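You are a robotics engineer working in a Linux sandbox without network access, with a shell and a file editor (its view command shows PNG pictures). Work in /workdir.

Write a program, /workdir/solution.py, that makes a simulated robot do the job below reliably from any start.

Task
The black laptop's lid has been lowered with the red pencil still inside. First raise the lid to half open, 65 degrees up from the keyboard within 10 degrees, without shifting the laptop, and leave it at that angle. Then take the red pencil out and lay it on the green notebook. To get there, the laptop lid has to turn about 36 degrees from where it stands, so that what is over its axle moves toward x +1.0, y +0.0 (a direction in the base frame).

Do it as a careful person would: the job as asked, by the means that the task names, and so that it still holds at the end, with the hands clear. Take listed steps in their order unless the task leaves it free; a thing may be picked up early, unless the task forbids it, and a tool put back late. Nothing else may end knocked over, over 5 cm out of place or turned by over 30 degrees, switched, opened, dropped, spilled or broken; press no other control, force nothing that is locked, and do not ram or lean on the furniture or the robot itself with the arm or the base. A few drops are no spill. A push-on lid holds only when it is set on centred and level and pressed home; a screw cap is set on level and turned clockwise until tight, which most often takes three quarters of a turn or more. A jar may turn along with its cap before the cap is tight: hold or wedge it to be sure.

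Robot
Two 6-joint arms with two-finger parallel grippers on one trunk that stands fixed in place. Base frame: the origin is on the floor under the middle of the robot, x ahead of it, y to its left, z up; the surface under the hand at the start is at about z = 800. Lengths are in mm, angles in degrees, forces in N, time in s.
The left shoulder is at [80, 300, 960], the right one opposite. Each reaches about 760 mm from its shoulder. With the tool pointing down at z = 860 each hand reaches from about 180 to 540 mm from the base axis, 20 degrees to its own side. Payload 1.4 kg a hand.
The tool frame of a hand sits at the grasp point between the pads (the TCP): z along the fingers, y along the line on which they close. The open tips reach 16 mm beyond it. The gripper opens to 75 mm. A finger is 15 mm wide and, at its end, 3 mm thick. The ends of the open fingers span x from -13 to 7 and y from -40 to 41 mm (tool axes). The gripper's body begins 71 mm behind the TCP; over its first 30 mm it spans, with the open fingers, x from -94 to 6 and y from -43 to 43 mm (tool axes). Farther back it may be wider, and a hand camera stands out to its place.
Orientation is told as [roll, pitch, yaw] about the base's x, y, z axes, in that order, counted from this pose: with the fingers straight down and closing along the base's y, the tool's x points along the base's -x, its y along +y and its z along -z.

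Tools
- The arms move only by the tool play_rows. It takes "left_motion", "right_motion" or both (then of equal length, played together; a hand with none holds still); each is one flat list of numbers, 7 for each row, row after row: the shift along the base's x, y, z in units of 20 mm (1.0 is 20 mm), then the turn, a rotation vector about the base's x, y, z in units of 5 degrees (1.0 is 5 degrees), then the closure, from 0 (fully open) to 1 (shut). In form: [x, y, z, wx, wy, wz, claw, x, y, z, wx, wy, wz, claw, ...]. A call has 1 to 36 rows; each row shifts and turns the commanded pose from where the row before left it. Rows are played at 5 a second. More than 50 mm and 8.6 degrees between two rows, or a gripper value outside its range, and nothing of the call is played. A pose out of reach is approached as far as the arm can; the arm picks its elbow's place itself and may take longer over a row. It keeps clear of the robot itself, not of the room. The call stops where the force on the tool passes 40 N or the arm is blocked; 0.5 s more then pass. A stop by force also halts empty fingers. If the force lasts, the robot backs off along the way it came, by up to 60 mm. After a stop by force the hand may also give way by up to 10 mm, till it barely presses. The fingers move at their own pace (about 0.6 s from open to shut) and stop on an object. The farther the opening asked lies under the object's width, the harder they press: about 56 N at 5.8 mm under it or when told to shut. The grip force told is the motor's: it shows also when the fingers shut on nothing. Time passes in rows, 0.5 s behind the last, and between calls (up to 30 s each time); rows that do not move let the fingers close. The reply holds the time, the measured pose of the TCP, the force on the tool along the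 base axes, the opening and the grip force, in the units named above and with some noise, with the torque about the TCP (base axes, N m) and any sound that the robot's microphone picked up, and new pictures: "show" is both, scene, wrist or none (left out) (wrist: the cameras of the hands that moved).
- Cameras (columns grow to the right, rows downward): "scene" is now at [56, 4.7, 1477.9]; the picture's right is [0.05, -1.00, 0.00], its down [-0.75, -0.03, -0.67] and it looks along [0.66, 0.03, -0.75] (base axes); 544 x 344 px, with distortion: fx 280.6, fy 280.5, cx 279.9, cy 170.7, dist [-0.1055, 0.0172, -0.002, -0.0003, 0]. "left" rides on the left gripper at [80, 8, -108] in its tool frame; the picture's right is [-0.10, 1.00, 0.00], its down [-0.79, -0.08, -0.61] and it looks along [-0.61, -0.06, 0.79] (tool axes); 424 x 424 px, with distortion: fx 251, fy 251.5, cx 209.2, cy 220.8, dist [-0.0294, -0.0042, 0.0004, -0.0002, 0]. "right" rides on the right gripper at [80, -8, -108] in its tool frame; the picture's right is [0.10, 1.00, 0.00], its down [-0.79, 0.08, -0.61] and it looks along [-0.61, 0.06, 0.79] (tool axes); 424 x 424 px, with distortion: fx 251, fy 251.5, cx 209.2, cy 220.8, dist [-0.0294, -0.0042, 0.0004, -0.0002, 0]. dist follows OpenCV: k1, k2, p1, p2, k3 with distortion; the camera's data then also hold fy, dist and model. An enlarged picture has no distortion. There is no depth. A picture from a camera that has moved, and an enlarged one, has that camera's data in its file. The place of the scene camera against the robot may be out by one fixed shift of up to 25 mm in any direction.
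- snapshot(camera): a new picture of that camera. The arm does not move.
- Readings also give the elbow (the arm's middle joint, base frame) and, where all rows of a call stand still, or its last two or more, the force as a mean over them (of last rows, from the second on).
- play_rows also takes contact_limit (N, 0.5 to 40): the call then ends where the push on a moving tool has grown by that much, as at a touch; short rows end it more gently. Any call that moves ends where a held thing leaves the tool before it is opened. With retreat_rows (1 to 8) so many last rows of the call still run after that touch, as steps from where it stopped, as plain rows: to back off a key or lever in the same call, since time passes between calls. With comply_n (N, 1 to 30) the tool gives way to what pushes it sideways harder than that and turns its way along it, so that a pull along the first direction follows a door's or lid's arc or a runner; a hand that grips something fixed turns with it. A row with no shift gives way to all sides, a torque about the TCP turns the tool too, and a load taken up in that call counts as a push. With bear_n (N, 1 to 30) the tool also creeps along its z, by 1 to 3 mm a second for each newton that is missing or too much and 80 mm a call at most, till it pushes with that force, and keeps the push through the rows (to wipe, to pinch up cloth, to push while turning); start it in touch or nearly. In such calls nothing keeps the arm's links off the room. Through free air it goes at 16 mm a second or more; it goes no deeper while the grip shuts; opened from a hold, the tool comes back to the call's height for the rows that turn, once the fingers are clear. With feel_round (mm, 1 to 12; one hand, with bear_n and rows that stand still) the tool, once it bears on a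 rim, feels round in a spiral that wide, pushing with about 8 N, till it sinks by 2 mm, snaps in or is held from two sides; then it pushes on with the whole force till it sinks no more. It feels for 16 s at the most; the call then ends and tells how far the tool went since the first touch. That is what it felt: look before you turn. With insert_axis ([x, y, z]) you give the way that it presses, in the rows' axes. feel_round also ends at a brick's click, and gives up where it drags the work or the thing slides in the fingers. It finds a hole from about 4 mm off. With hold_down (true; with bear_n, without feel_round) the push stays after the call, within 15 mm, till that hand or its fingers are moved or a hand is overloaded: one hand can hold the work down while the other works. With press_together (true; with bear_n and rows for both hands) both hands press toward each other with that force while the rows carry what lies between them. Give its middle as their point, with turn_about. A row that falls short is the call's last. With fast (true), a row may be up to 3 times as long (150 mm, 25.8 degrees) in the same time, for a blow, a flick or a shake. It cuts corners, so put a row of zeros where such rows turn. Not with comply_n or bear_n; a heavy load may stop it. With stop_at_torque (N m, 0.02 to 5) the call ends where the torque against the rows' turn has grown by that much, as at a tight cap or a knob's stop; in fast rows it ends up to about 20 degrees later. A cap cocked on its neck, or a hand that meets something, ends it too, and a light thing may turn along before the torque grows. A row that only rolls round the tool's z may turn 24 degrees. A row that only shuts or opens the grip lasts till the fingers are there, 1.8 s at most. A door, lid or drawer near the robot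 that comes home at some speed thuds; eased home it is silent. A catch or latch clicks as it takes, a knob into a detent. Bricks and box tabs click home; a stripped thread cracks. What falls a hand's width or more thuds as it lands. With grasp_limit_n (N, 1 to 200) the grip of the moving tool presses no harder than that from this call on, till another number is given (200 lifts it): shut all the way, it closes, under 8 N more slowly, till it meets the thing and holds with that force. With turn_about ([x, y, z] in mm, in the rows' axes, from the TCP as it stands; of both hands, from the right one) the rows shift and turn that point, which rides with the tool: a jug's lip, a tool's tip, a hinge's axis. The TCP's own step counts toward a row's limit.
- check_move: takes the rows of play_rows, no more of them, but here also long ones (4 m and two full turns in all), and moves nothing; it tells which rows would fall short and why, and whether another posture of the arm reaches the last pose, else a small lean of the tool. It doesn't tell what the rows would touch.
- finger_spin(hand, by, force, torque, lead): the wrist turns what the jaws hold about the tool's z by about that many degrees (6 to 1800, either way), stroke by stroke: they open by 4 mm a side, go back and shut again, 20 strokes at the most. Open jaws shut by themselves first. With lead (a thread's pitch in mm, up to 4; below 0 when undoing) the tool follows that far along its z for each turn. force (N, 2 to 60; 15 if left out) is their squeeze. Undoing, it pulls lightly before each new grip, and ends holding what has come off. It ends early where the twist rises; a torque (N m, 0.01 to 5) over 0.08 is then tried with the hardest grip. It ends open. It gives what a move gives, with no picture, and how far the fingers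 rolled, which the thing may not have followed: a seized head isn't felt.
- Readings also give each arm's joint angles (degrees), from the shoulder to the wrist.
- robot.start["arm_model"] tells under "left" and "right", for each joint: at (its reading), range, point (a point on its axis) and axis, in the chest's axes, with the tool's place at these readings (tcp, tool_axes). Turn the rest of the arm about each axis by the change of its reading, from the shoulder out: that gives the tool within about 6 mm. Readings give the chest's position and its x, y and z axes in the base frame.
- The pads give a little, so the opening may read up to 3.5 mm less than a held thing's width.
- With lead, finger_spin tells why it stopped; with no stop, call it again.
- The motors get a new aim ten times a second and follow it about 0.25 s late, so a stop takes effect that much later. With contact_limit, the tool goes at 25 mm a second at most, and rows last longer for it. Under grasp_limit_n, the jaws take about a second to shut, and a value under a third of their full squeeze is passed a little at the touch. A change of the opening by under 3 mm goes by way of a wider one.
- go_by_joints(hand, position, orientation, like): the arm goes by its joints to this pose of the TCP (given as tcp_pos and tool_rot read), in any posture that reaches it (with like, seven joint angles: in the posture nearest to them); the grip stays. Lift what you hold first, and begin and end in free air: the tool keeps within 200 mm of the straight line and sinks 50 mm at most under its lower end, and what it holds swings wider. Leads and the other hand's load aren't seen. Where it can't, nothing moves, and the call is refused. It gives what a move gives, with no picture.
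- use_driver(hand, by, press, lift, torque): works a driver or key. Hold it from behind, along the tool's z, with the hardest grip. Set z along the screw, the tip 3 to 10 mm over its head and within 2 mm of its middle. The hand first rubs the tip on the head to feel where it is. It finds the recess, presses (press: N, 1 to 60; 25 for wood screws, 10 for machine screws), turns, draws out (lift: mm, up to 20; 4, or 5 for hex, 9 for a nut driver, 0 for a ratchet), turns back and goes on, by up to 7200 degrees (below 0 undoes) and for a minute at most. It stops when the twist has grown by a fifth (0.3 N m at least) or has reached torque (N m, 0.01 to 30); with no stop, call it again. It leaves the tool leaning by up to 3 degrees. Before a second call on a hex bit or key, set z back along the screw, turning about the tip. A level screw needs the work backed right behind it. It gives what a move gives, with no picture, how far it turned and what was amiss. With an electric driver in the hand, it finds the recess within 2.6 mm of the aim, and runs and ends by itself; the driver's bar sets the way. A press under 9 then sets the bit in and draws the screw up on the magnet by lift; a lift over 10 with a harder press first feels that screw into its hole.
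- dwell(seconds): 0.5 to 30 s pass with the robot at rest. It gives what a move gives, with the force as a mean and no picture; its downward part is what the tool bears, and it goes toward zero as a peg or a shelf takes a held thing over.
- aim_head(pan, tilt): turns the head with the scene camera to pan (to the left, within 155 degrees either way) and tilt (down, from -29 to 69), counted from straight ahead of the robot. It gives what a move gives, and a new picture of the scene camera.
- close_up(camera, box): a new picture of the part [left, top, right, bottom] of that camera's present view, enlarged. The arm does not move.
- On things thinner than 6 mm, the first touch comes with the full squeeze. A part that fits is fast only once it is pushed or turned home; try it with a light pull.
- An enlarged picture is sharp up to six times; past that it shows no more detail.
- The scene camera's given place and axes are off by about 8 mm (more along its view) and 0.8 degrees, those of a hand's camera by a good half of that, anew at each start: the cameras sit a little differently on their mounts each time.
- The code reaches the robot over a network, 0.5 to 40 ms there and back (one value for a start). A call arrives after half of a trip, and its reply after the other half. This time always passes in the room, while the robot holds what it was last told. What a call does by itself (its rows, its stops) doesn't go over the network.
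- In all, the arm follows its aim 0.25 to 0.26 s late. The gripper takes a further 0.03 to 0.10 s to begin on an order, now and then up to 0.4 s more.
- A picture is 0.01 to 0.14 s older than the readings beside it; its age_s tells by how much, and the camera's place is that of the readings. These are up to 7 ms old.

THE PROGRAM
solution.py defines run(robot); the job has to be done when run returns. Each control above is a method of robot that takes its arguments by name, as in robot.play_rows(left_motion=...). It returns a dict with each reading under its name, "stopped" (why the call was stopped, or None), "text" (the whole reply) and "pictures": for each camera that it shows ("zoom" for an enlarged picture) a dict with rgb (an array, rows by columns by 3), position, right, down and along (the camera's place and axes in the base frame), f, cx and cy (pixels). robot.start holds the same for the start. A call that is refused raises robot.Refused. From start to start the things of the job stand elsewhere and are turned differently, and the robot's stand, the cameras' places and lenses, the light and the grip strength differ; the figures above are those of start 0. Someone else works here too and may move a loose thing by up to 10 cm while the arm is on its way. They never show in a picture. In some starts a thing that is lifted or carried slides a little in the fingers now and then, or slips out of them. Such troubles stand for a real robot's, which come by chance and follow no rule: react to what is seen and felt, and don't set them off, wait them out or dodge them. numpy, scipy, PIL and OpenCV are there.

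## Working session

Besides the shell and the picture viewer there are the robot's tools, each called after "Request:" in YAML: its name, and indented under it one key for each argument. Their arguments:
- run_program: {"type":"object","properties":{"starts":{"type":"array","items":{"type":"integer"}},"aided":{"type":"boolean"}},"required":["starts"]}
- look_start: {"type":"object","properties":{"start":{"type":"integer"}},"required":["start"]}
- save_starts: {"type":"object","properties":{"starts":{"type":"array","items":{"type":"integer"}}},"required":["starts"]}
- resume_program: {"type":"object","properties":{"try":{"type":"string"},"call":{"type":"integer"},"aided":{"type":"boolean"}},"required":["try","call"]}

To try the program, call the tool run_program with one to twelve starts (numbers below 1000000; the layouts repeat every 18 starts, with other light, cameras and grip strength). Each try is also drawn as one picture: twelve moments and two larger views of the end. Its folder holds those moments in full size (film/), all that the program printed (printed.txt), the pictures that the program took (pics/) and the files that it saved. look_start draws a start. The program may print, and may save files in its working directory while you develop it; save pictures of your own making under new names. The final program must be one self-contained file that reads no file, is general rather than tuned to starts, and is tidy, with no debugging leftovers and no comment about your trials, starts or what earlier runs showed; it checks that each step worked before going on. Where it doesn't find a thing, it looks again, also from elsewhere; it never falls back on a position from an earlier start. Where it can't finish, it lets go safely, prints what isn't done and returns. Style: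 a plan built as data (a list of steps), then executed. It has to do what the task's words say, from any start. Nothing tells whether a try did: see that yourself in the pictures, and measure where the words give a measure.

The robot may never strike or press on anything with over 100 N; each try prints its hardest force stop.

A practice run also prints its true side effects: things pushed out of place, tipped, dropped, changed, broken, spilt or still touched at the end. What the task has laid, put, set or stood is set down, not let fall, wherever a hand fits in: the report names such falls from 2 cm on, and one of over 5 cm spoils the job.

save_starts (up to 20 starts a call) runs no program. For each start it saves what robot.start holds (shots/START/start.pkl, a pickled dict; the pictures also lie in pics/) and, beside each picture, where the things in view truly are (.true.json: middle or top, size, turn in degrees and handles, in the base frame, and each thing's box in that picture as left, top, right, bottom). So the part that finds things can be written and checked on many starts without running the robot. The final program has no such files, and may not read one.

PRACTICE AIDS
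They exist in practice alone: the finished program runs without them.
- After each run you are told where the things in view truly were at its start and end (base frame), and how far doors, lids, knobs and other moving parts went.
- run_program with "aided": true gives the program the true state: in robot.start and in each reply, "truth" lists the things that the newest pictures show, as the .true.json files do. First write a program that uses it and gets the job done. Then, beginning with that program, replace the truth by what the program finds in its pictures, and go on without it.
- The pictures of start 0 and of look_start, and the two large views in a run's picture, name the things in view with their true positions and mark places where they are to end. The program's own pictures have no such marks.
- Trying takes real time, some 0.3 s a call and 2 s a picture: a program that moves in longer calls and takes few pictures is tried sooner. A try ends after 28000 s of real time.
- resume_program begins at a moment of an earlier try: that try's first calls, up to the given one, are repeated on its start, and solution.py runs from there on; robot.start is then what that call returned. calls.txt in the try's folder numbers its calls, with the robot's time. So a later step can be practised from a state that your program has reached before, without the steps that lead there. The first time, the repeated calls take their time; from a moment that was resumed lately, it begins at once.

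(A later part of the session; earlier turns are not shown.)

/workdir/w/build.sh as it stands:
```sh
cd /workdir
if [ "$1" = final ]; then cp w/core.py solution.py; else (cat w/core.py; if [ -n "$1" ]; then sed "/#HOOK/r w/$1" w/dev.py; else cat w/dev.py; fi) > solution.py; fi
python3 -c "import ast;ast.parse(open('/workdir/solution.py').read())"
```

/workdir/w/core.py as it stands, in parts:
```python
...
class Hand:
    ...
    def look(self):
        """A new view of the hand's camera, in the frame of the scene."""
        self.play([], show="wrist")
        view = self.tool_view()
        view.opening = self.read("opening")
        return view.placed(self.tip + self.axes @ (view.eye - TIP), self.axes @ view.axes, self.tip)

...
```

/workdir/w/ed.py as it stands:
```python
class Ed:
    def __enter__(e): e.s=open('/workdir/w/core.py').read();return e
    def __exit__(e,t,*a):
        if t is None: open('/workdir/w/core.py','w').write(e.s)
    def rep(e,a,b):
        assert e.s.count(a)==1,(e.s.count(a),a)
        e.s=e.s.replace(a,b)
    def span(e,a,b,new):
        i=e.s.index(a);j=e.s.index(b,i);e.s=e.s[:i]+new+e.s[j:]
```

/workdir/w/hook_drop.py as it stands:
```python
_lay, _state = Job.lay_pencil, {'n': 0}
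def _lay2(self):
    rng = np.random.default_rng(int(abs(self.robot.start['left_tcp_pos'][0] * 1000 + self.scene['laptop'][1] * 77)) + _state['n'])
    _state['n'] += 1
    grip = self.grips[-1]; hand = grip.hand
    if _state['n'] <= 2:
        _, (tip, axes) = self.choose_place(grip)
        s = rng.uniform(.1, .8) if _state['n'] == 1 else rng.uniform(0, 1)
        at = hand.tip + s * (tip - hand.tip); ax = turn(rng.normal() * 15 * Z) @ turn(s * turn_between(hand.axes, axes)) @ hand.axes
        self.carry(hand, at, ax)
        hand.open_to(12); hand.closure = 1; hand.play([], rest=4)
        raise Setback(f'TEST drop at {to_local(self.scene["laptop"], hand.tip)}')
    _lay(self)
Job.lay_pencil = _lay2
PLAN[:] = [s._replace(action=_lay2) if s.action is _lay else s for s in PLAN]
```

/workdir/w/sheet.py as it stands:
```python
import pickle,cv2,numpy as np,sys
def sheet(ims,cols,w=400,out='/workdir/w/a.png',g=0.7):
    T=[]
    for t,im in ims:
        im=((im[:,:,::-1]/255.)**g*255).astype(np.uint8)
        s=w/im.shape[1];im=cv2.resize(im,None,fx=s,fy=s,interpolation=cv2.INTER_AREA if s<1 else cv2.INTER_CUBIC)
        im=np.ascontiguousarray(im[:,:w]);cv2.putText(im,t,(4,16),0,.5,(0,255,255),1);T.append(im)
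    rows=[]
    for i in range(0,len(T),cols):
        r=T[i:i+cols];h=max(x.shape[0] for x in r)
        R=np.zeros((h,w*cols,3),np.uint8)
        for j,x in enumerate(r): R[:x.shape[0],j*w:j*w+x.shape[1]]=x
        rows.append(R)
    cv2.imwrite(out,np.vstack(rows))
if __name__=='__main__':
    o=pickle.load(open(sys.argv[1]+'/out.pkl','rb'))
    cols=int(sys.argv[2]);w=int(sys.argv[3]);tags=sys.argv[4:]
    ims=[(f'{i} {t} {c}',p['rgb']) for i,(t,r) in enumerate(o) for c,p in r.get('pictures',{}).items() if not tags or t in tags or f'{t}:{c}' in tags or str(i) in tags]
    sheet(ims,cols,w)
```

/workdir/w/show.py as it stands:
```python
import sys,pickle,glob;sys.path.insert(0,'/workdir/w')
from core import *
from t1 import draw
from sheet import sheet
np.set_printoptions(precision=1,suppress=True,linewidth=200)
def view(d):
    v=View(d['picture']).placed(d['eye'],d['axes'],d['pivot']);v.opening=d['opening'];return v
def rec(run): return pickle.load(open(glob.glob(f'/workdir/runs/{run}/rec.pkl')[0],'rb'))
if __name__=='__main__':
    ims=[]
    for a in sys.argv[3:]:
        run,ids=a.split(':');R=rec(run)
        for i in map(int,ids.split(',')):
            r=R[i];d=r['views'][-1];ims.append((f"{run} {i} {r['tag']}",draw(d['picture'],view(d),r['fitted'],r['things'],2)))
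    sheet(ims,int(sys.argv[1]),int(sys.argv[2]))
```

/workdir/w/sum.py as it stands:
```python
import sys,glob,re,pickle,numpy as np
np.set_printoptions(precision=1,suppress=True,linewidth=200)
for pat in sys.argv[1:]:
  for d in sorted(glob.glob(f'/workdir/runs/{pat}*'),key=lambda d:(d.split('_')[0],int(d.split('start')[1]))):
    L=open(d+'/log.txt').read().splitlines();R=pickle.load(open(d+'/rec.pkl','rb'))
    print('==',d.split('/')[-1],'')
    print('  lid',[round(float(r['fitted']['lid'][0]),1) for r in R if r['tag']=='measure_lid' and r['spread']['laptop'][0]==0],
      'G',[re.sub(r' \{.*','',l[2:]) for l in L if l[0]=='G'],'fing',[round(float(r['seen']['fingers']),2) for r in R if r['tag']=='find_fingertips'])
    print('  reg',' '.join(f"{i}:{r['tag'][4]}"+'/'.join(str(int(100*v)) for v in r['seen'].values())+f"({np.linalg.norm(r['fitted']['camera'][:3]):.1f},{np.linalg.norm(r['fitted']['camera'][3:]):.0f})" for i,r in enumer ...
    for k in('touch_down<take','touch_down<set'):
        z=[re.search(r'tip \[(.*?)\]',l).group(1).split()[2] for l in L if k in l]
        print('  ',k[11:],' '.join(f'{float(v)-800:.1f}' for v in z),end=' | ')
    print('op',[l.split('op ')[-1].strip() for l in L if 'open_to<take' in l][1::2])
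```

```bash
cd /workdir; cat > /tmp/e2.py <<'E'
import sys;sys.path.insert(0,'/workdir/w')
from ed import Ed
with Ed() as e:
    e.rep('''            spread = {"camera": look.hand_spread, "pencil": (look.pencil_spread, look.pencil_spread, 1.5, 0, 0, 0.15)}
''','''            spread = {"camera": look.hand_spread,
                      "pencil": (look.pencil_spread, look.pencil_spread, 1.5, 2.5, 2.5, 0.15)}
''')
    e.rep('if seen[things[0]] < 0.45:','if seen[things[0]] < 0.4:')
E
python3 /tmp/e2.py; bash w/build.sh hook_drop.py
```

```text
(no output)
```

Request:
run_program:
  starts: [43,48,39,50,51,52]

```text
start 43: the program ran to its end; ended at 236 s after 147 calls; force stops 0; side effects: none; picture: runs/011_start43/film.png
truly, at the start (base frame, mm): laptop lid middle [517.0, -160.0, 896.0], turned to 29.0 degrees (shut 0.0, open 130.0); pencil middle [430.0, -88.0, 834.0], turned 0.0 degrees; notebook middle [342.0, 208.0, 806.0], turned 176.0 degrees; touchpad menu button middle [392.0, -184.0, 831.0], slid to -0.0 (shut 0.0, open 1.0); down arrow key middle [480.0, -291.0, 831.0], slid to -0.0 (shut 0.0, open 2.0); right arrow key middle [480.0, -311.0, 831.0], slid to -0.0 (shut 0.0, open 2.0); left arrow key middle [480.0, -272.0, 831.0], slid to -0.0 (shut 0.0, open 2.0); second control key middle [480.0, -251.0, 831.0], slid to -0.0 (shut 0.0, open 2.0); touchpad click button middle [392.0, -136.0, 830.0], slid to -0.0 (shut 0.0, open 1.0); touchpad middle [429.0, -160.0, 830.0], slid to -0.0 (shut 0.0, open 0.0); menu key middle [480.0, -229.0, 831.0], slid to -0.0 (shut 0.0, open 2.0); up arrow key middle [500.0, -291.0, 831.0], slid to -0.0 (shut 0.0, open 2.0); second alt key middle [480.0, -209.0, 830.0], slid to -0.0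 (shut 0.0, open 2.0); second shift key middle [500.0, -265.0, 831.0], slid to -0.0 (shut 0.0, open 2.0); slash key middle [500.0, -239.0, 831.0], slid to -0.0 (shut 0.0, open 2.0); full stop key middle [500.0, -220.0, 831.0], slid to -0.0 (shut 0.0, open 2.0)
truly, at the end (base frame, mm): laptop lid middle [575.0, -159.0, 944.0], turned to 64.3 degrees (shut 0.0, open 130.0); pencil middle [342.0, 199.0, 817.0], turned 86.0 degrees; notebook middle [344.0, 208.0, 806.0], turned 177.0 degrees; right arrow key middle [480.0, -311.0, 831.0], slid to -0.0 (shut 0.0, open 2.0); down arrow key middle [480.0, -291.0, 831.0], slid to -0.0 (shut 0.0, open 2.0); end key middle [500.0, -311.0, 831.0], slid to -0.0 (shut 0.0, open 2.0); left arrow key middle [480.0, -272.0, 831.0], slid to -0.0 (shut 0.0, open 2.0); touchpad menu button middle [392.0, -184.0, 831.0], slid to -0.0 (shut 0.0, open 1.0); up arrow key middle [500.0, -291.0, 831.0], slid to -0.0 (shut 0.0, open 2.0); second control key middle [480.0, -251.0, 831.0], slid to -0.0 (shut 0.0, open 2.0); page down key middle [519.0, -311.0, 831.0], slid to -0.0 (shut 0.0, open 2.0); second shift key middle [500.0, -265.0, 831.0], slid to -0.0 (shut 0.0, open 2.0); menu key middle [480.0, -229.0, 831.0], slid to -0.0 (shut 0.0, open 2.0); enter key middle [519.0, -280.0, 831.0], slid to -0.0 (shut 0.0, open 2.0); page up key middle [538.0, -311.0, 831.0], slid to -0.0 (shut 0.0, open 2.0); memory card middle [560.0, -394.0, 821.0], turned 0.0 degrees
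truly, parts that move: laptop lid turns from 0 (shut) to 130 (open) degrees: 29 at the start, 29 to 64.5 on the way, 64.3 at the end; touchpad menu button slides from 0 (shut) to 1 (open) mm: -0 at the start, -0 to -0 on the way, -0 at the end; down arrow key slides from 0 (shut) to 2 (open) mm: -0 at the start, -0 to -0 on the way, -0 at the end; right arrow key slides from 0 (shut) to 2 (open) mm: -0 at the start, -0 to -0 on the way, -0 at the end; left arrow key slides from 0 (shut) to 2 (open) mm: -0 at the start, -0 to -0 on the way, -0 at the end; second control key slides from 0 (shut) to 2 (open) mm: -0 at the start, -0 to -0 on the way, -0 at the end; touchpad click button slides from 0 (shut) to 1 (open) mm: -0 at the start, -0 to -0 on the way, -0 at the end; touchpad slides from 0 (shut) to 0 (open) mm: -0 at the start, -0 to -0 on the way, -0 at the end
Could not lay the pencil on the notebook: TEST drop at [-239.6  237.8  841.9].
Could not lay the pencil on the notebook: TEST drop at [-269.6  359.5  838.6].
Done: the lid stands at 64 degrees and the pencil lies on the notebook.

start 48: the program ran to its end; ended at 243 s after 152 calls; force stops 0; side effects: none; picture: runs/011_start48/film.png
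truly, at the start (base frame, mm): laptop lid middle [517.0, -210.0, 897.0], turned to 29.2 degrees (shut 0.0, open 130.0); pencil middle [430.0, -138.0, 834.0], turned 0.0 degrees; notebook middle [470.0, 159.0, 806.0], turned 6.0 degrees; touchpad menu button middle [392.0, -234.0, 831.0], slid to -0.0 (shut 0.0, open 1.0); touchpad click button middle [392.0, -186.0, 830.0], slid to -0.0 (shut 0.0, open 1.0); touchpad middle [429.0, -210.0, 830.0], slid to -0.0 (shut 0.0, open 0.0); second control key middle [480.0, -301.0, 831.0], slid to -0.0 (shut 0.0, open 2.0); left arrow key middle [480.0, -322.0, 831.0], slid to -0.0 (shut 0.0, open 2.0); menu key middle [480.0, -279.0, 831.0], slid to -0.0 (shut 0.0, open 2.0); down arrow key middle [480.0, -341.0, 831.0], slid to -0.0 (shut 0.0, open 2.0); second alt key middle [480.0, -259.0, 830.0], slid to -0.0 (shut 0.0, open 2.0); right arrow key middle [480.0, -361.0, 831.0], slid to -0.0 (shut 0.0, open 2.0); slash key middle [500.0, -289.0, 831.0], slid to -0.0 (shut 0.0, open 2.0); full stop key middle [500.0, -270.0, 831.0], slid to -0.0 (shut 0.0, open 2.0); comma key middle [500.0, -251.0, 831.0], slid to -0.0 (shut 0.0, open 2.0); space bar middle [480.0, -198.0, 830.0], slid to -0.0 (shut 0.0, open 2.0)
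truly, at the end (base frame, mm): laptop lid middle [572.0, -209.0, 942.0], turned to 62.9 degrees (shut 0.0, open 130.0); pencil middle [474.0, 169.0, 817.0], turned -90.0 degrees; notebook middle [470.0, 159.0, 806.0], turned 6.0 degrees; right arrow key middle [480.0, -361.0, 831.0], slid to -0.0 (shut 0.0, open 2.0); down arrow key middle [480.0, -341.0, 831.0], slid to -0.0 (shut 0.0, open 2.0); touchpad menu button middle [392.0, -234.0, 831.0], slid to -0.0 (shut 0.0, open 1.0); left arrow key middle [480.0, -322.0, 831.0], slid to -0.0 (shut 0.0, open 2.0); end key middle [499.0, -361.0, 831.0], slid to -0.0 (shut 0.0, open 2.0); up arrow key middle [500.0, -341.0, 831.0], slid to -0.0 (shut 0.0, open 2.0); second control key middle [480.0, -301.0, 831.0], slid to -0.0 (shut 0.0, open 2.0); page down key middle [518.0, -361.0, 831.0], slid to -0.0 (shut 0.0, open 2.0); second shift key middle [500.0, -315.0, 831.0], slid to -0.0 (shut 0.0, open 2.0); menu key middle [480.0, -279.0, 831.0], slid to -0.0 (shut 0.0, open 2.0); enter key middle [519.0, -330.0, 831.0], slid to -0.0 (shut 0.0, open 2.0); slash key middle [500.0, -289.0, 831.0], slid to -0.0 (shut 0.0, open 2.0); touchpad click button middle [392.0, -185.0, 830.0], slid to -0.0 (shut 0.0, open 1.0)
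truly, parts that move: laptop lid turns from 0 (shut) to 130 (open) degrees: 29.2 at the start, 29.2 to 63.6 on the way, 62.9 at the end; touchpad menu button slides from 0 (shut) to 1 (open) mm: -0 at the start, -0 to -0 on the way, -0 at the end; touchpad click button slides from 0 (shut) to 1 (open) mm: -0 at the start, -0 to -0 on the way, -0 at the end; touchpad slides from 0 (shut) to 0 (open) mm: -0 at the start, -0 to -0 on the way, -0 at the end; second control key slides from 0 (shut) to 2 (open) mm: -0 at the start, -0 to -0 on the way, -0 at the end; left arrow key slides from 0 (shut) to 2 (open) mm: -0 at the start, -0 to -0 on the way, -0 at the end; menu key slides from 0 (shut) to 2 (open) mm: -0 at the start, -0 to -0 on the way, -0 at the end; down arrow key slides from 0 (shut) to 2 (open) mm: -0 at the start, -0 to -0 on the way, -0 at the end
Could not lay the pencil on the notebook: TEST drop at [-178.5  165.9  857.5].
Could not lay the pencil on the notebook: TEST drop at [-144.3  313.8  838.9].
Done: the lid stands at 63 degrees and the pencil lies on the notebook.

start 39: the program ran to its end; ended at 236 s after 149 calls; force stops 0; side effects: none; picture: runs/011_start39/film.png
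truly, at the start (base frame, mm): laptop lid middle [567.0, -160.0, 896.0], turned to 29.0 degrees (shut 0.0, open 130.0); pencil middle [480.0, -88.0, 834.0], turned 0.0 degrees; notebook middle [431.0, 207.0, 806.0], turned 155.0 degrees; touchpad menu button middle [442.0, -184.0, 831.0], slid to -0.0 (shut 0.0, open 1.0); touchpad click button middle [442.0, -136.0, 830.0], slid to -0.0 (shut 0.0, open 1.0); touchpad middle [479.0, -160.0, 830.0], slid to -0.0 (shut 0.0, open 0.0); down arrow key middle [530.0, -291.0, 831.0], slid to -0.0 (shut 0.0, open 2.0); right arrow key middle [530.0, -311.0, 831.0], slid to -0.0 (shut 0.0, open 2.0); left arrow key middle [530.0, -272.0, 831.0], slid to -0.0 (shut 0.0, open 2.0); second control key middle [530.0, -251.0, 831.0], slid to -0.0 (shut 0.0, open 2.0); menu key middle [530.0, -229.0, 831.0], slid to -0.0 (shut 0.0, open 2.0); second alt key middle [530.0, -209.0, 830.0], slid to -0.0 (shut 0.0, open 2.0); up arrow key middle [550.0, -291.0, 831.0], slid to -0.0 (shut 0.0, open 2.0); end key middle [550.0, -311.0, 831.0], slid to -0.0 (shut 0.0, open 2.0); second shift key middle [550.0, -265.0, 831.0], slid to -0.0 (shut 0.0, open 2.0); slash key middle [550.0, -239.0, 831.0], slid to -0.0 (shut 0.0, open 2.0)
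truly, at the end (base frame, mm): laptop lid middle [625.0, -159.0, 943.0], turned to 64.2 degrees (shut 0.0, open 130.0); pencil middle [412.0, 191.0, 817.0], turned 51.0 degrees; notebook middle [431.0, 205.0, 806.0], turned 155.0 degrees; right arrow key middle [530.0, -311.0, 831.0], slid to -0.0 (shut 0.0, open 2.0); down arrow key middle [530.0, -291.0, 831.0], slid to -0.0 (shut 0.0, open 2.0); touchpad menu button middle [442.0, -184.0, 831.0], slid to -0.0 (shut 0.0, open 1.0); end key middle [550.0, -311.0, 831.0], slid to -0.0 (shut 0.0, open 2.0); left arrow key middle [530.0, -272.0, 831.0], slid to -0.0 (shut 0.0, open 2.0); up arrow key middle [550.0, -291.0, 831.0], slid to -0.0 (shut 0.0, open 2.0); second control key middle [530.0, -251.0, 831.0], slid to -0.0 (shut 0.0, open 2.0); page down key middle [569.0, -311.0, 831.0], slid to -0.0 (shut 0.0, open 2.0); second shift key middle [550.0, -265.0, 831.0], slid to -0.0 (shut 0.0, open 2.0); menu key middle [530.0, -229.0, 831.0], slid to -0.0 (shut 0.0, open 2.0); enter key middle [569.0, -280.0, 831.0], slid to -0.0 (shut 0.0, open 2.0); memory card middle [610.0, -394.0, 821.0], turned 0.0 degrees; page up key middle [588.0, -311.0, 831.0], slid to -0.0 (shut 0.0, open 2.0)
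truly, parts that move: laptop lid turns from 0 (shut) to 130 (open) degrees: 29 at the start, 29 to 64.6 on the way, 64.2 at the end; touchpad menu button slides from 0 (shut) to 1 (open) mm: -0 at the start, -0 to -0 on the way, -0 at the end; touchpad click button slides from 0 (shut) to 1 (open) mm: -0 at the start, -0 to -0 on the way, -0 at the end; touchpad slides from 0 (shut) to 0 (open) mm: -0 at the start, -0 to -0 on the way, -0 at the end; down arrow key slides from 0 (shut) to 2 (open) mm: -0 at the start, -0 to -0 on the way, -0 at the end; right arrow key slides from 0 (shut) to 2 (open) mm: -0 at the start, -0 to -0 on the way, -0 at the end; left arrow key slides from 0 (shut) to 2 (open) mm: -0 at the start, -0 to -0 on the way, -0 at the end; second control key slides from 0 (shut) to 2 (open) mm: -0 at the start, -0 to -0 on the way, -0 at the end
Could not lay the pencil on the notebook: TEST drop at [-213.2  176.4  856.1].
Could not lay the pencil on the notebook: TEST drop at [-211.9  251.6  840.3].
Done: the lid stands at 64 degrees and the pencil lies on the notebook.

start 50: the program ran to its end; ended at 296 s after 191 calls; force stops 0; side effects: none; picture: runs/011_start50/film.png
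truly, at the start (base frame, mm): laptop lid middle [567.0, -160.0, 897.0], turned to 29.2 degrees (shut 0.0, open 130.0); pencil middle [479.0, -88.0, 834.0], turned 0.0 degrees; notebook middle [474.0, 164.0, 806.0], turned -89.0 degrees; touchpad menu button middle [442.0, -184.0, 831.0], slid to -0.0 (shut 0.0, open 1.0); touchpad click button middle [442.0, -136.0, 830.0], slid to -0.0 (shut 0.0, open 1.0); touchpad middle [479.0, -160.0, 830.0], slid to -0.0 (shut 0.0, open 0.0); down arrow key middle [530.0, -291.0, 831.0], slid to -0.0 (shut 0.0, open 2.0); right arrow key middle [530.0, -311.0, 831.0], slid to -0.0 (shut 0.0, open 2.0); left arrow key middle [530.0, -272.0, 831.0], slid to -0.0 (shut 0.0, open 2.0); second control key middle [530.0, -251.0, 831.0], slid to -0.0 (shut 0.0, open 2.0); menu key middle [530.0, -229.0, 831.0], slid to -0.0 (shut 0.0, open 2.0); second alt key middle [530.0, -209.0, 830.0], slid to -0.0 (shut 0.0, open 2.0); up arrow key middle [550.0, -291.0, 831.0], slid to -0.0 (shut 0.0, open 2.0); end key middle [550.0, -311.0, 831.0], slid to -0.0 (shut 0.0, open 2.0); second shift key middle [550.0, -265.0, 831.0], slid to -0.0 (shut 0.0, open 2.0); slash key middle [550.0, -239.0, 831.0], slid to -0.0 (shut 0.0, open 2.0)
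truly, at the end (base frame, mm): laptop lid middle [624.0, -159.0, 943.0], turned to 64.2 degrees (shut 0.0, open 130.0); pencil middle [477.0, 159.0, 817.0], turned 1.0 degrees; notebook middle [476.0, 163.0, 806.0], turned -89.0 degrees; right arrow key middle [530.0, -311.0, 831.0], slid to -0.0 (shut 0.0, open 2.0); down arrow key middle [530.0, -291.0, 831.0], slid to -0.0 (shut 0.0, open 2.0); end key middle [550.0, -311.0, 831.0], slid to -0.0 (shut 0.0, open 2.0); left arrow key middle [530.0, -272.0, 831.0], slid to -0.0 (shut 0.0, open 2.0); touchpad menu button middle [442.0, -184.0, 831.0], slid to -0.0 (shut 0.0, open 1.0); up arrow key middle [550.0, -291.0, 831.0], slid to -0.0 (shut 0.0, open 2.0); page down key middle [569.0, -311.0, 831.0], slid to -0.0 (shut 0.0, open 2.0); second control key middle [530.0, -251.0, 831.0], slid to -0.0 (shut 0.0, open 2.0); second shift key middle [550.0, -265.0, 831.0], slid to -0.0 (shut 0.0, open 2.0); memory card middle [610.0, -394.0, 821.0], turned 0.0 degrees; menu key middle [530.0, -229.0, 831.0], slid to -0.0 (shut 0.0, open 2.0); enter key middle [569.0, -279.0, 831.0], slid to -0.0 (shut 0.0, open 2.0); card reader middle [610.0, -375.0, 821.0], turned 0.0 degrees
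truly, parts that move: laptop lid turns from 0 (shut) to 130 (open) degrees: 29.2 at the start, 29.2 to 64.4 on the way, 64.2 at the end; touchpad menu button slides from 0 (shut) to 1 (open) mm: -0 at the start, -0 to -0 on the way, -0 at the end; touchpad click button slides from 0 (shut) to 1 (open) mm: -0 at the start, -0 to -0 on the way, -0 at the end; touchpad slides from 0 (shut) to 0 (open) mm: -0 at the start, -0 to -0 on the way, -0 at the end; down arrow key slides from 0 (shut) to 2 (open) mm: -0 at the start, -0 to -0 on the way, -0 at the end; right arrow key slides from 0 (shut) to 2 (open) mm: -0 at the start, -0 to -0 on the way, -0 at the end; left arrow key slides from 0 (shut) to 2 (open) mm: -0 at the start, -0 to -0 on the way, -0 at the end; second control key slides from 0 (shut) to 2 (open) mm: -0 at the start, -0 to -0 on the way, -0 at the end
Could not lay the pencil on the notebook: TEST drop at [-200.2  257.5  839.4].
Could not lay the pencil on the notebook: TEST drop at [-204.6  293.2  837.6].
Could not lay the pencil on the notebook: the fingers meet something 10 mm too high.
Done: the lid stands at 64 degrees and the pencil lies on the notebook.

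start 51: the program ran to its end; ended at 252 s after 159 calls; force stops 0; side effects: none; picture: runs/011_start51/film.png
truly, at the start (base frame, mm): laptop lid middle [567.0, -210.0, 896.0], turned to 29.0 degrees (shut 0.0, open 130.0); pencil middle [480.0, -138.0, 834.0], turned 0.0 degrees; notebook middle [421.0, 129.0, 806.0], turned 88.0 degrees; touchpad menu button middle [442.0, -234.0, 831.0], slid to -0.0 (shut 0.0, open 1.0); touchpad click button middle [442.0, -186.0, 830.0], slid to -0.0 (shut 0.0, open 1.0); touchpad middle [479.0, -210.0, 830.0], slid to -0.0 (shut 0.0, open 0.0); second control key middle [530.0, -301.0, 831.0], slid to -0.0 (shut 0.0, open 2.0); menu key middle [530.0, -279.0, 831.0], slid to -0.0 (shut 0.0, open 2.0); left arrow key middle [530.0, -322.0, 831.0], slid to -0.0 (shut 0.0, open 2.0); second alt key middle [530.0, -259.0, 830.0], slid to -0.0 (shut 0.0, open 2.0); down arrow key middle [530.0, -341.0, 831.0], slid to -0.0 (shut 0.0, open 2.0); right arrow key middle [530.0, -361.0, 831.0], slid to -0.0 (shut 0.0, open 2.0); slash key middle [550.0, -289.0, 831.0], slid to -0.0 (shut 0.0, open 2.0); second shift key middle [550.0, -315.0, 831.0], slid to -0.0 (shut 0.0, open 2.0); full stop key middle [550.0, -270.0, 831.0], slid to -0.0 (shut 0.0, open 2.0); space bar middle [530.0, -198.0, 830.0], slid to -0.0 (shut 0.0, open 2.0)
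truly, at the end (base frame, mm): laptop lid middle [623.0, -209.0, 943.0], turned to 63.6 degrees (shut 0.0, open 130.0); pencil middle [412.0, 129.0, 817.0], turned -3.0 degrees; notebook middle [423.0, 124.0, 806.0], turned 87.0 degrees; touchpad menu button middle [442.0, -234.0, 831.0], slid to -0.0 (shut 0.0, open 1.0); right arrow key middle [530.0, -361.0, 831.0], slid to -0.0 (shut 0.0, open 2.0); down arrow key middle [530.0, -341.0, 831.0], slid to -0.0 (shut 0.0, open 2.0); left arrow key middle [530.0, -322.0, 831.0], slid to -0.0 (shut 0.0, open 2.0); end key middle [550.0, -361.0, 831.0], slid to -0.0 (shut 0.0, open 2.0); second control key middle [530.0, -301.0, 831.0], slid to -0.0 (shut 0.0, open 2.0); up arrow key middle [550.0, -341.0, 831.0], slid to -0.0 (shut 0.0, open 2.0); touchpad click button middle [442.0, -185.0, 830.0], slid to -0.0 (shut 0.0, open 1.0); menu key middle [530.0, -279.0, 831.0], slid to -0.0 (shut 0.0, open 2.0); second shift key middle [550.0, -315.0, 831.0], slid to -0.0 (shut 0.0, open 2.0); touchpad middle [479.0, -210.0, 830.0], slid to -0.0 (shut 0.0, open 0.0); page down key middle [569.0, -361.0, 831.0], slid to -0.0 (shut 0.0, open 2.0); second alt key middle [530.0, -259.0, 830.0], slid to -0.0 (shut 0.0, open 2.0)
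truly, parts that move: laptop lid turns from 0 (shut) to 130 (open) degrees: 29 at the start, 29 to 63.9 on the way, 63.6 at the end; touchpad menu button slides from 0 (shut) to 1 (open) mm: -0 at the start, -0 to -0 on the way, -0 at the end; touchpad click button slides from 0 (shut) to 1 (open) mm: -0 at the start, -0 to -0 on the way, -0 at the end; touchpad slides from 0 (shut) to 0 (open) mm: -0 at the start, -0 to -0 on the way, -0 at the end; second control key slides from 0 (shut) to 2 (open) mm: -0 at the start, -0 to -0 on the way, -0 at the end; menu key slides from 0 (shut) to 2 (open) mm: -0 at the start, -0 to -0 on the way, -0 at the end; left arrow key slides from 0 (shut) to 2 (open) mm: -0 at the start, -0 to -0 on the way, -0 at the end; second alt key slides from 0 (shut) to 2 (open) mm: -0 at the start, -0 to -0 on the way, -0 at the end
Could not lay the pencil on the notebook: TEST drop at [-218.   182.1  858.4].
Could not lay the pencil on the notebook: TEST drop at [-256.   336.8  839.8].
Could not take the pencil: the pencil is not where it was seen.
Done: the lid stands at 64 degrees and the pencil lies on the notebook.

start 52: the program ran to its end; ended at 227 s after 140 calls; force stops 0; side effects: none; picture: runs/011_start52/film.png
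truly, at the start (base frame, mm): laptop lid middle [517.0, -210.0, 897.0], turned to 29.2 degrees (shut 0.0, open 130.0); pencil middle [429.0, -138.0, 834.0], turned 0.0 degrees; notebook middle [437.0, 152.0, 806.0], turned 75.0 degrees; touchpad menu button middle [392.0, -234.0, 831.0], slid to -0.0 (shut 0.0, open 1.0); touchpad click button middle [392.0, -186.0, 830.0], slid to -0.0 (shut 0.0, open 1.0); touchpad middle [429.0, -210.0, 830.0], slid to -0.0 (shut 0.0, open 0.0); second control key middle [480.0, -301.0, 831.0], slid to -0.0 (shut 0.0, open 2.0); left arrow key middle [480.0, -322.0, 831.0], slid to -0.0 (shut 0.0, open 2.0); menu key middle [480.0, -279.0, 831.0], slid to -0.0 (shut 0.0, open 2.0); down arrow key middle [480.0, -341.0, 831.0], slid to -0.0 (shut 0.0, open 2.0); second alt key middle [480.0, -259.0, 830.0], slid to -0.0 (shut 0.0, open 2.0); right arrow key middle [480.0, -361.0, 831.0], slid to -0.0 (shut 0.0, open 2.0); slash key middle [500.0, -289.0, 831.0], slid to -0.0 (shut 0.0, open 2.0); second shift key middle [500.0, -315.0, 831.0], slid to -0.0 (shut 0.0, open 2.0); full stop key middle [500.0, -270.0, 831.0], slid to -0.0 (shut 0.0, open 2.0); up arrow key middle [500.0, -341.0, 831.0], slid to -0.0 (shut 0.0, open 2.0)
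truly, at the end (base frame, mm): laptop lid middle [573.0, -209.0, 943.0], turned to 63.5 degrees (shut 0.0, open 130.0); pencil middle [438.0, 157.0, 817.0], turned -15.0 degrees; notebook middle [438.0, 151.0, 806.0], turned 75.0 degrees; right arrow key middle [480.0, -361.0, 831.0], slid to -0.0 (shut 0.0, open 2.0); touchpad menu button middle [392.0, -234.0, 831.0], slid to -0.0 (shut 0.0, open 1.0); down arrow key middle [480.0, -341.0, 831.0], slid to -0.0 (shut 0.0, open 2.0); left arrow key middle [480.0, -322.0, 831.0], slid to -0.0 (shut 0.0, open 2.0); end key middle [499.0, -361.0, 831.0], slid to -0.0 (shut 0.0, open 2.0); up arrow key middle [499.0, -341.0, 831.0], slid to -0.0 (shut 0.0, open 2.0); second control key middle [480.0, -301.0, 831.0], slid to -0.0 (shut 0.0, open 2.0); second shift key middle [500.0, -315.0, 831.0], slid to -0.0 (shut 0.0, open 2.0); page down key middle [518.0, -361.0, 831.0], slid to -0.0 (shut 0.0, open 2.0); menu key middle [480.0, -279.0, 831.0], slid to -0.0 (shut 0.0, open 2.0); touchpad click button middle [392.0, -185.0, 830.0], slid to -0.0 (shut 0.0, open 1.0); touchpad middle [429.0, -210.0, 830.0], slid to -0.0 (shut 0.0, open 0.0); enter key middle [519.0, -330.0, 831.0], slid to -0.0 (shut 0.0, open 2.0)
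truly, parts that move: laptop lid turns from 0 (shut) to 130 (open) degrees: 29.2 at the start, 29.2 to 63.9 on the way, 63.5 at the end; touchpad menu button slides from 0 (shut) to 1 (open) mm: -0 at the start, -0 to -0 on the way, -0 at the end; touchpad click button slides from 0 (shut) to 1 (open) mm: -0 at the start, -0 to -0 on the way, -0 at the end; touchpad slides from 0 (shut) to 0 (open) mm: -0 at the start, -0 to -0 on the way, -0 at the end; second control key slides from 0 (shut) to 2 (open) mm: -0 at the start, -0 to -0 on the way, -0 at the end; left arrow key slides from 0 (shut) to 2 (open) mm: -0 at the start, -0 to -0 on the way, -0 at the end; menu key slides from 0 (shut) to 2 (open) mm: -0 at the start, -0 to -0 on the way, -0 at the end; down arrow key slides from 0 (shut) to 2 (open) mm: -0 at the start, -0 to -0 on the way, -0 at the end
Could not lay the pencil on the notebook: TEST drop at [-191.7  288.3  838.5].
Could not lay the pencil on the notebook: TEST drop at [-184.9  291.7  844. ].
Done: the lid stands at 63 degrees and the pencil lies on the notebook.
```

```bash
cd /workdir; python3 w/sum.py 011_start50 011_start51 011_start48; grep -n "set_down" runs/011_start50/log.txt | cut -c1-220 | head -16; grep -h "^G" runs/011_start5[01]/log.txt | sed 's/array//g' | cut -c1-230
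```

```text
== 011_start50 
  lid [48.5, 60.1, 64.4] G ['right (-8, 1, 42)', 'left (-8, 1, 42)', 'right (10, 1, 42)', 'left (10, 1, 42)'] fing [0.83, 0.87, 0.99, 0.95]
  reg 9:r94/95(4.2,18) 10:r93/83(1.2,8) 20:t84/61/86/96/61(0.9,7) 21:t91/66/72/89/21(0.4,2) 22:t77/38/77/92/29(0.3,1) 26:t80/44/79/84/86(4.4,13) 27:t72/27/74/94/79(0.3,3) 28:t76/38/83/94/73(0.5,3) 32:t87/40/77/97/86(1.1,7) 33:t76/6/0/0/85(0.4,3) 34:t59/46/0/0/87(0.2,2) 35:l91/0/0(0.4,3) 36:l82/0/0(1.1,7) 37:l91/0/0(0.8,3) 41:t94/35/50/81/89(0.8,3) 42:t88/0/76/88/88(1.2,4) 43:t74/40/20/33/87(0.2,0) 44:l81/58/90(0.4,4) 45:l88/58/89(0.4,4) 46:l81/58/89(0.4,4)
   take 45.2 43.5 39.3 37.9 36.5 35.3 35.3 34.7 34.6 34.8 22.9 21.2 18.7 15.7 14.5 13.2 13.0 12.9 12.9 12.5 25.4 25.6 26.1 25.4 21.1 20.5 16.7 16.7 16.7 17.1 22.7 20.8 19.8 17.5 15.2 14.2 14.1 14.0 13.9 |    set 22.5 24.5 27.3 25.8 25.5 23.2 20.7 17.3 15.7 14.9 14.3 | op ['6.1', '5.9', '6.0', '6.1']
== 011_start51 
  lid [46.7, 60.2, 63.9] G ['right (-8, 1, 42)', 'left (-8, 1, 42)', 'left (10, 1, 42)', 'left (-8, 1, 30)'] fing [0.96, 0.92, 0.98, 0.93]
  reg 9:r93/96(2.2,10) 10:r93/93(0.7,7) 20:t93/44/78/91/68(0.6,8) 21:t86/38/88/92/13(0.4,2) 22:t77/33/86/91/0(0.3,2) 26:t79/50/62/90/89(3.3,3) 27:t69/33/71/72/82(1.0,6) 28:t63/38/78/93/84(0.2,1) 32:t93/61/76/92/94(0.6,6) 33:t85/13/53/90/84(0.5,2) 34:t10/0/54/98/87(0.2,1) 38:t90/66/43/86/83(1.2,6) 39:t94/61/49/86/84(0.6,2) 40:t91/55/55/97/78(0.0,1) 41:l80/80/91(1.7,7) 42:l86/57/90(1.9,4) 43:l86/67/84(1.2,4)
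   take 40.8 37.7 35.1 34.9 34.7 34.5 34.6 40.2 38.2 36.3 34.2 32.3 30.6 29.8 29.3 25.2 22.2 19.6 17.4 16.2 15.2 15.1 15.0 14.8 |    set 29.8 25.9 22.8 20.0 18.0 16.5 15.2 15.0 14.8 | op ['5.7', '6.0', '24.2']
== 011_start48 
  lid [48.1, 60.7, 63.5] G ['right (-8, 1, 42)', 'right (10, 1, 42)', 'left (10, 1, 42)'] fing [0.98, 0.94, 0.99, 0.94]
  reg 9:r85/92(3.5,14) 10:r93/100(2.7,13) 20:t85/44/81/73/75(2.0,11) 21:t85/66/80/93/73(1.3,1) 22:t65/55/73/91/33(0.2,2) 26:t85/61/90/97/68(1.7,3) 27:t65/0/76/97/88(0.7,5) 28:t80/20/71/97/77(0.4,0) 32:t98/0/87/89/88(3.4,19) 33:t83/0/50/89/90(1.1,2) 34:t83/31/0/0/84(0.3,3) 35:l84/56/86(3.7,5) 36:l84/57/86(3.7,5) 37:l84/57/86(3.7,5)
   take 43.4 39.9 39.1 37.7 37.2 35.7 35.6 35.4 35.2 35.0 41.4 38.5 36.6 35.9 35.7 35.6 35.5 35.5 35.8 27.7 23.8 22.1 19.4 19.1 19.0 18.9 18.7 18.5 18.8 |    set 23.4 23.0 20.9 19.5 19.1 18.7 18.6 18.5 18.8 | op ['6.3', '5.3', '4.7']
152:P r touch_down<set_down<lay_pencil<_lay2 215.4 cmd [ 1.2  1.3 -2. ] got [0.5 0.9 1.4] tip [488.2 171.3 822.5] rpy [ -0.2 -41.3  31.3] F [ 0.5  0.4 -1. ] op 6.0 
153:P r touch_down<set_down<lay_pencil<_lay2 216.5 cmd [ 0.9  0.8 -2.2] got [1.4 1.2 2. ] tip [489.7 172.5 824.5] rpy [  0.  -41.6  31.2] F [-1.5 -1.7 -0.9] op 6.0 
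154:P r touch_down<set_down<lay_pencil<_lay2 217.8 cmd [ 0.2  0.2 -2.8] got [1.5 2.2 2.7] tip [491.2 174.8 827.3] rpy [  0.2 -42.2  31.1] F [-1.5 -0.5 -0.9] op 6.0 
155:P r touch_down<set_down<lay_pencil<_lay2 219.1 cmd [-0.6 -0.9 -3.8] got [ 0.5  1.  -1.5] tip [491.7 175.7 825.8] rpy [  0.4 -42.6  31. ] F [-3.6 -4.8  0.3] op 6.0 
156:P r touch_down<set_down<lay_pencil<_lay2 220.4 cmd [ 0.  0. 13.] got [-2.4 -3.9 -0.3] tip [489.3 171.9 825.5] rpy [ -0.1 -41.4  31.3] F [ 0.1 -0.7 -2.2] op 6.0 
157:P r open_to<set_down<lay_pencil<_lay2 221.9 cmd [0. 0. 0.] got [1.1 0.6 3. ] tip [490.4 172.5 828.5] rpy [ -0.1 -41.6  31.2] F [ 0.3 -0.3 -1.2] op 24.0 
158:P r set_down<lay_pencil<_lay2 224.0 cmd [ 0.  0. 50.] got [ 4.5  6.7 62.7] tip [494.9 179.2 891.2] rpy [  1.  -43.9  30.6] F [0.9 1.4 0. ] op 24.0 
196:P l touch_down<set_down<lay_pencil<_lay2 276.4 cmd [ 0.3 -0.3 -3.6] got [-0.2 -0.2 -3.6] tip [495.6 167.9 823.2] rpy [ -0.1 -41.7   0.6] F [-0.7 -0.7  2.3] op 6.0 
197:P l touch_down<set_down<lay_pencil<_lay2 277.5 cmd [ 0.4 -0.2 -2.4] got [ 0.3  0.2 -2.5] tip [495.9 168.1 820.7] rpy [ -0.1 -41.7   0.6] F [-0.3  0.6  2.4] op 6.0 
198:P l touch_down<set_down<lay_pencil<_lay2 278.6 cmd [ 0.3 -0.3 -2. ] got [ 0.2 -0.6 -3.4] tip [496.1 167.5 817.3] rpy [ -0.  -41.6   0.5] F [-1.1  0.8  3. ] op 6.0 
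199:P l touch_down<set_down<lay_pencil<_lay2 279.7 cmd [ 0.  0. -2.] got [ 0.6 -0.5 -1.6] tip [496.7 167.  815.7] rpy [ -0.1 -41.7   0.5] F [-0.2  0.4  3.2] op 6.0 
200:P l touch_down<set_down<lay_pencil<_lay2 280.8 cmd [ 0.  0. -2.] got [ 1.3 -0.7 -0.8] tip [498.  166.3 814.9] rpy [ -0.2 -41.9   0.6] F [-0.5 -0.2  2.2] op 6.0 
201:P l touch_down<set_down<lay_pencil<_lay2 281.9 cmd [ 0.  0. -2.] got [ 0.9  0.4 -0.6] tip [498.9 166.7 814.3] rpy [ -0.4 -42.2   0.7] F [-0.7 -0.8  2.8] op 6.0 
202:P l open_to<set_down<lay_pencil<_lay2 283.4 cmd [0. 0. 0.] got [-0.1 -0.3 -0.1] tip [498.8 166.5 814.2] rpy [ -0.3 -42.2   0.7] F [-0.5  0.1  2.6] op 24.2 
203:P l set_down<lay_pencil<_lay2 285.6 cmd [ 0.  0. 50.] got [-5.6  2.6 34.6] tip [493.2 169.  848.9] rpy [  0.6 -40.4   0.1] F [-0.3 -0.2 -1.8] op 24.2 
G right (-8, 1, 42) {'laptop': ([ 679.4, -153.1,    0.2]), 'lid': ([64.3]), 'notebook': ([481.8, 165.9, -89.2]), 'pencil': ([489.7, -82. ,   0.2, 835. ,   0. ,   0.8])}
G left (-8, 1, 42) {'laptop': ([ 679.4, -153.1,    0.2]), 'lid': ([64.3]), 'notebook': ([481.8, 169.5, -89.3]), 'pencil': ([483.8, 104.5,  28.9, 817. ,   0. ,   0.8])}
G right (10, 1, 42) {'laptop': ([ 679.4, -153.1,    0.2]), 'lid': ([64.3]), 'notebook': ([483.1, 168.4, -88.8]), 'pencil': ([478.1, 140.4,  41.5, 817. ,   0. ,   0.8])}
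G left (10, 1, 42) {'laptop': ([ 679.4, -153.1,    0.2]), 'lid': ([64.3]), 'notebook': ([483.1, 164.7, -88.7]), 'pencil': ([478.2, 164.2,  31.3, 817. ,   0. ,   0.8])}
G right (-8, 1, 42) {'laptop': ([ 675.2, -216.2,   -0.3]), 'lid': ([63.8]), 'notebook': ([428.4, 126.3,  87.6]), 'pencil': ([ 486.5, -143. ,   -0.7,  835. ,    0. ,    0.8])}
G left (-8, 1, 42) {'laptop': ([ 675.2, -216.2,   -0.3]), 'lid': ([63.8]), 'notebook': ([428.5, 126.2,  87.6]), 'pencil': ([460.8, -32.1,   4.9, 835. ,   0. ,   0.8])}
G left (10, 1, 42) {'laptop': ([ 675.2, -216.2,   -0.3]), 'lid': ([63.8]), 'notebook': ([428.7, 129.7,  87.5]), 'pencil': ([428.6, 125.4,   3.1, 817. ,   0. ,   0.8])}
G left (-8, 1, 30) {'laptop': ([ 675.2, -216.2,   -0.3]), 'lid': ([63.8]), 'notebook': ([428.4, 126.2,  87.5]), 'pencil': ([457.6, 176.9,  -1.3, 817. ,   0. ,   0.8])}
```

```bash
cd /workdir; sed -n 140,156p runs/011_start50/log.txt | cut -c1-220; grep -n "^M 3[234] " -B2 runs/011_start51/log.txt | cut -c1-260;  python3 w/show.py 3 560 011_start51:32,33,34 011_start50:35,36,37
```

```text
P r open_to<take_pencil 200.0 cmd [0. 0. 0.] got [ 0.   0.3 -0.8] tip [486.6 149.  816.3] rpy [  0.2 -44.4  41. ] F [-0.4 -0.4  0.6] op 6.0 
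P r go<take_pencil 201.9 cmd [ 0.3  0.3 26.1] got [-3.5 -3.7  9.9] tip [483.1 145.3 826.3] rpy [ -0.  -42.   41.2] F [-2.  -1.6 -1.9] op 6.0 
P r go<take_pencil 203.4 cmd [ 3.3  3.5 16. ] got [ 5.9  5.7 20.8] tip [489.  151.1 847. ] rpy [  0.2 -43.   41. ] F [ 2.8  3.6 -0.1] op 6.0 
P r go<carry<lay_pencil<_lay2 206.2 cmd [ 2.2 23.5 -7.9] got [ 4.6 21.5  3.6] tip [493.6 172.5 850.7] rpy [  0.5 -43.1  31. ] F [ -8.4 -10.3  -0.7] op 6.0 
P r go<carry<lay_pencil<_lay2 207.3 cmd [ -1.8   1.3 -11.5] got [-1.3  2.5 -9.6] tip [492.3 175.  841.1] rpy [ -0.1 -42.2  31.2] F [2.6 1.8 2.1] op 6.0 
P r look<sight_notebook<lay_pencil<_lay2 208.2 cmd [0. 0. 0.] got [-0.1  0.  -0.1] tip [492.2 175.  841. ] rpy [ -0.1 -42.2  31.2] F [3.1 2.2 2. ] op 6.0 
M 35 reg:lay {'notebook': 0.92, 'laptop': 0.0, 'lid': 0.0} camera [-0.3  0.1 -0.   1.5  0.6 -1.9] notebook [481.5 167.8 -88.7] 0.1
M 36 reg:lay {'notebook': 0.83, 'laptop': 0.0, 'lid': 0.0} camera [ 0.8  0.5  0.6 -6.   1.3 -3.3] notebook [466.  168.7 -88. ] 0.1
M 37 reg:lay {'notebook': 0.92, 'laptop': 0.0, 'lid': 0.0} camera [-0.2  0.2  0.7  0.7  1.4 -2.2] notebook [479.3 168.6 -87.9] 0.1
P r go<lay_pencil<_lay2 211.5 cmd [ -3.7  -2.7 -12.1] got [ -4.5  -3.8 -19.7] tip [489.3 171.8 819.3] rpy [ -0.4 -41.3  31.5] F [ 2.4  1.8 -0.7] op 6.0 
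P r go<lay_pencil<_lay2 212.8 cmd [0.6 1.  7.6] got [-0.4  1.1  0. ] tip [488.9 172.9 819.3] rpy [ -0.5 -41.5  31.5] F [ 2.8  1.9 -0.8] op 6.0 
P r go<lay_pencil<_lay2 214.1 cmd [ 1.1 -0.1  7.6] got [-1.2 -2.5  1.8] tip [487.7 170.5 821.1] rpy [ -0.5 -41.1  31.5] F [-0.2  0.2 -1.7] op 6.0 
P r touch_down<set_down<lay_pencil<_lay2 215.4 cmd [ 1.2  1.3 -2. ] got [0.5 0.9 1.4] tip [488.2 171.3 822.5] rpy [ -0.2 -41.3  31.3] F [ 0.5  0.4 -1. ] op 6.0 
P r touch_down<set_down<lay_pencil<_lay2 216.5 cmd [ 0.9  0.8 -2.2] got [1.4 1.2 2. ] tip [489.7 172.5 824.5] rpy [  0.  -41.6  31.2] F [-1.5 -1.7 -0.9] op 6.0 
P r touch_down<set_down<lay_pencil<_lay2 217.8 cmd [ 0.2  0.2 -2.8] got [1.5 2.2 2.7] tip [491.2 174.8 827.3] rpy [  0.2 -42.2  31.1] F [-1.5 -0.5 -0.9] op 6.0 
P r touch_down<set_down<lay_pencil<_lay2 219.1 cmd [-0.6 -0.9 -3.8] got [ 0.5  1.  -1.5] tip [491.7 175.7 825.8] rpy [  0.4 -42.6  31. ] F [-3.6 -4.8  0.3] op 6.0 
P r touch_down<set_down<lay_pencil<_lay2 220.4 cmd [ 0.  0. 13.] got [-2.4 -3.9 -0.3] tip [489.3 171.9 825.5] rpy [ -0.1 -41.4  31.3] F [ 0.1 -0.7 -2.2] op 6.0 
113-P l go<take_pencil 168.5 cmd [ 143.7 -349.7    0.3] got [ 149.1 -340.    -1.1] tip [365.3 128.8 947.9] rpy [  0.5 -31.5   2.7] F [-2.6  3.3 -1.6] op 24.2 
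114-P l look<take_pencil 169.4 cmd [0. 0. 0.] got [0. 0. 0.] tip [365.3 128.8 947.9] rpy [  0.5 -31.5   2.7] F [-1.7  3.  -1.2] op 24.2 
115:M 32 reg:take_pencil {'pencil': 0.94, 'eraser': 0.61, 'laptop': 0.77, 'lid': 0.92, 'notebook': 0.95} camera [-0.6 -0.1  0.  -1.4  5.2  2.5] pencil [429.8 126.3   2.8 816.9  -0.4   0.9] 0.3
--
117-P l go<take_pencil 172.8 cmd [-6.1  6.2 -6.5] got [-6.5  7.2 -9.9] tip [419.5 126.6 869.4] rpy [  0.3 -41.1   2.6] F [-0.2 -1.3  1.5] op 24.2 
118-P l look<take_pencil 173.7 cmd [0. 0. 0.] got [0. 0. 0.] tip [419.5 126.6 869.4] rpy [  0.3 -41.1   2.6] F [ 1.2 -1.4  1.2] op 24.2 
119:M 33 reg:take_pencil {'pencil': 0.86, 'eraser': 0.13, 'laptop': 0.53, 'lid': 0.9, 'notebook': 0.84} camera [ 0.4  0.  -0.2 -1.9 -0.8  0.9] pencil [430.3 126.5   2.7 817.   -0.1   0.9] 0.3
120-P l go<take_pencil 176.2 cmd [ 22.4   1.4 -35.3] got [ 21.4   0.7 -32.9] tip [439.  126.5 837.4] rpy [  0.1 -42.5   2.9] F [-0.7 -1.4  1.8] op 24.2 
121-P l look<take_pencil 177.1 cmd [0. 0. 0.] got [-0.1  0.   0. ] tip [438.9 126.5 837.4] rpy [  0.1 -42.5   2.9] F [ 0.  -0.3  1.6] op 24.2 
122:M 34 reg:take_pencil {'pencil': 0.1, 'eraser': 0.0, 'laptop': 0.55, 'lid': 0.98, 'notebook': 0.88} camera [-0.   0.1  0.1 -0.6  0.1  1.2] pencil [430.7 126.3   2.8 817.8  -0.8   0.9] 0.3
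```

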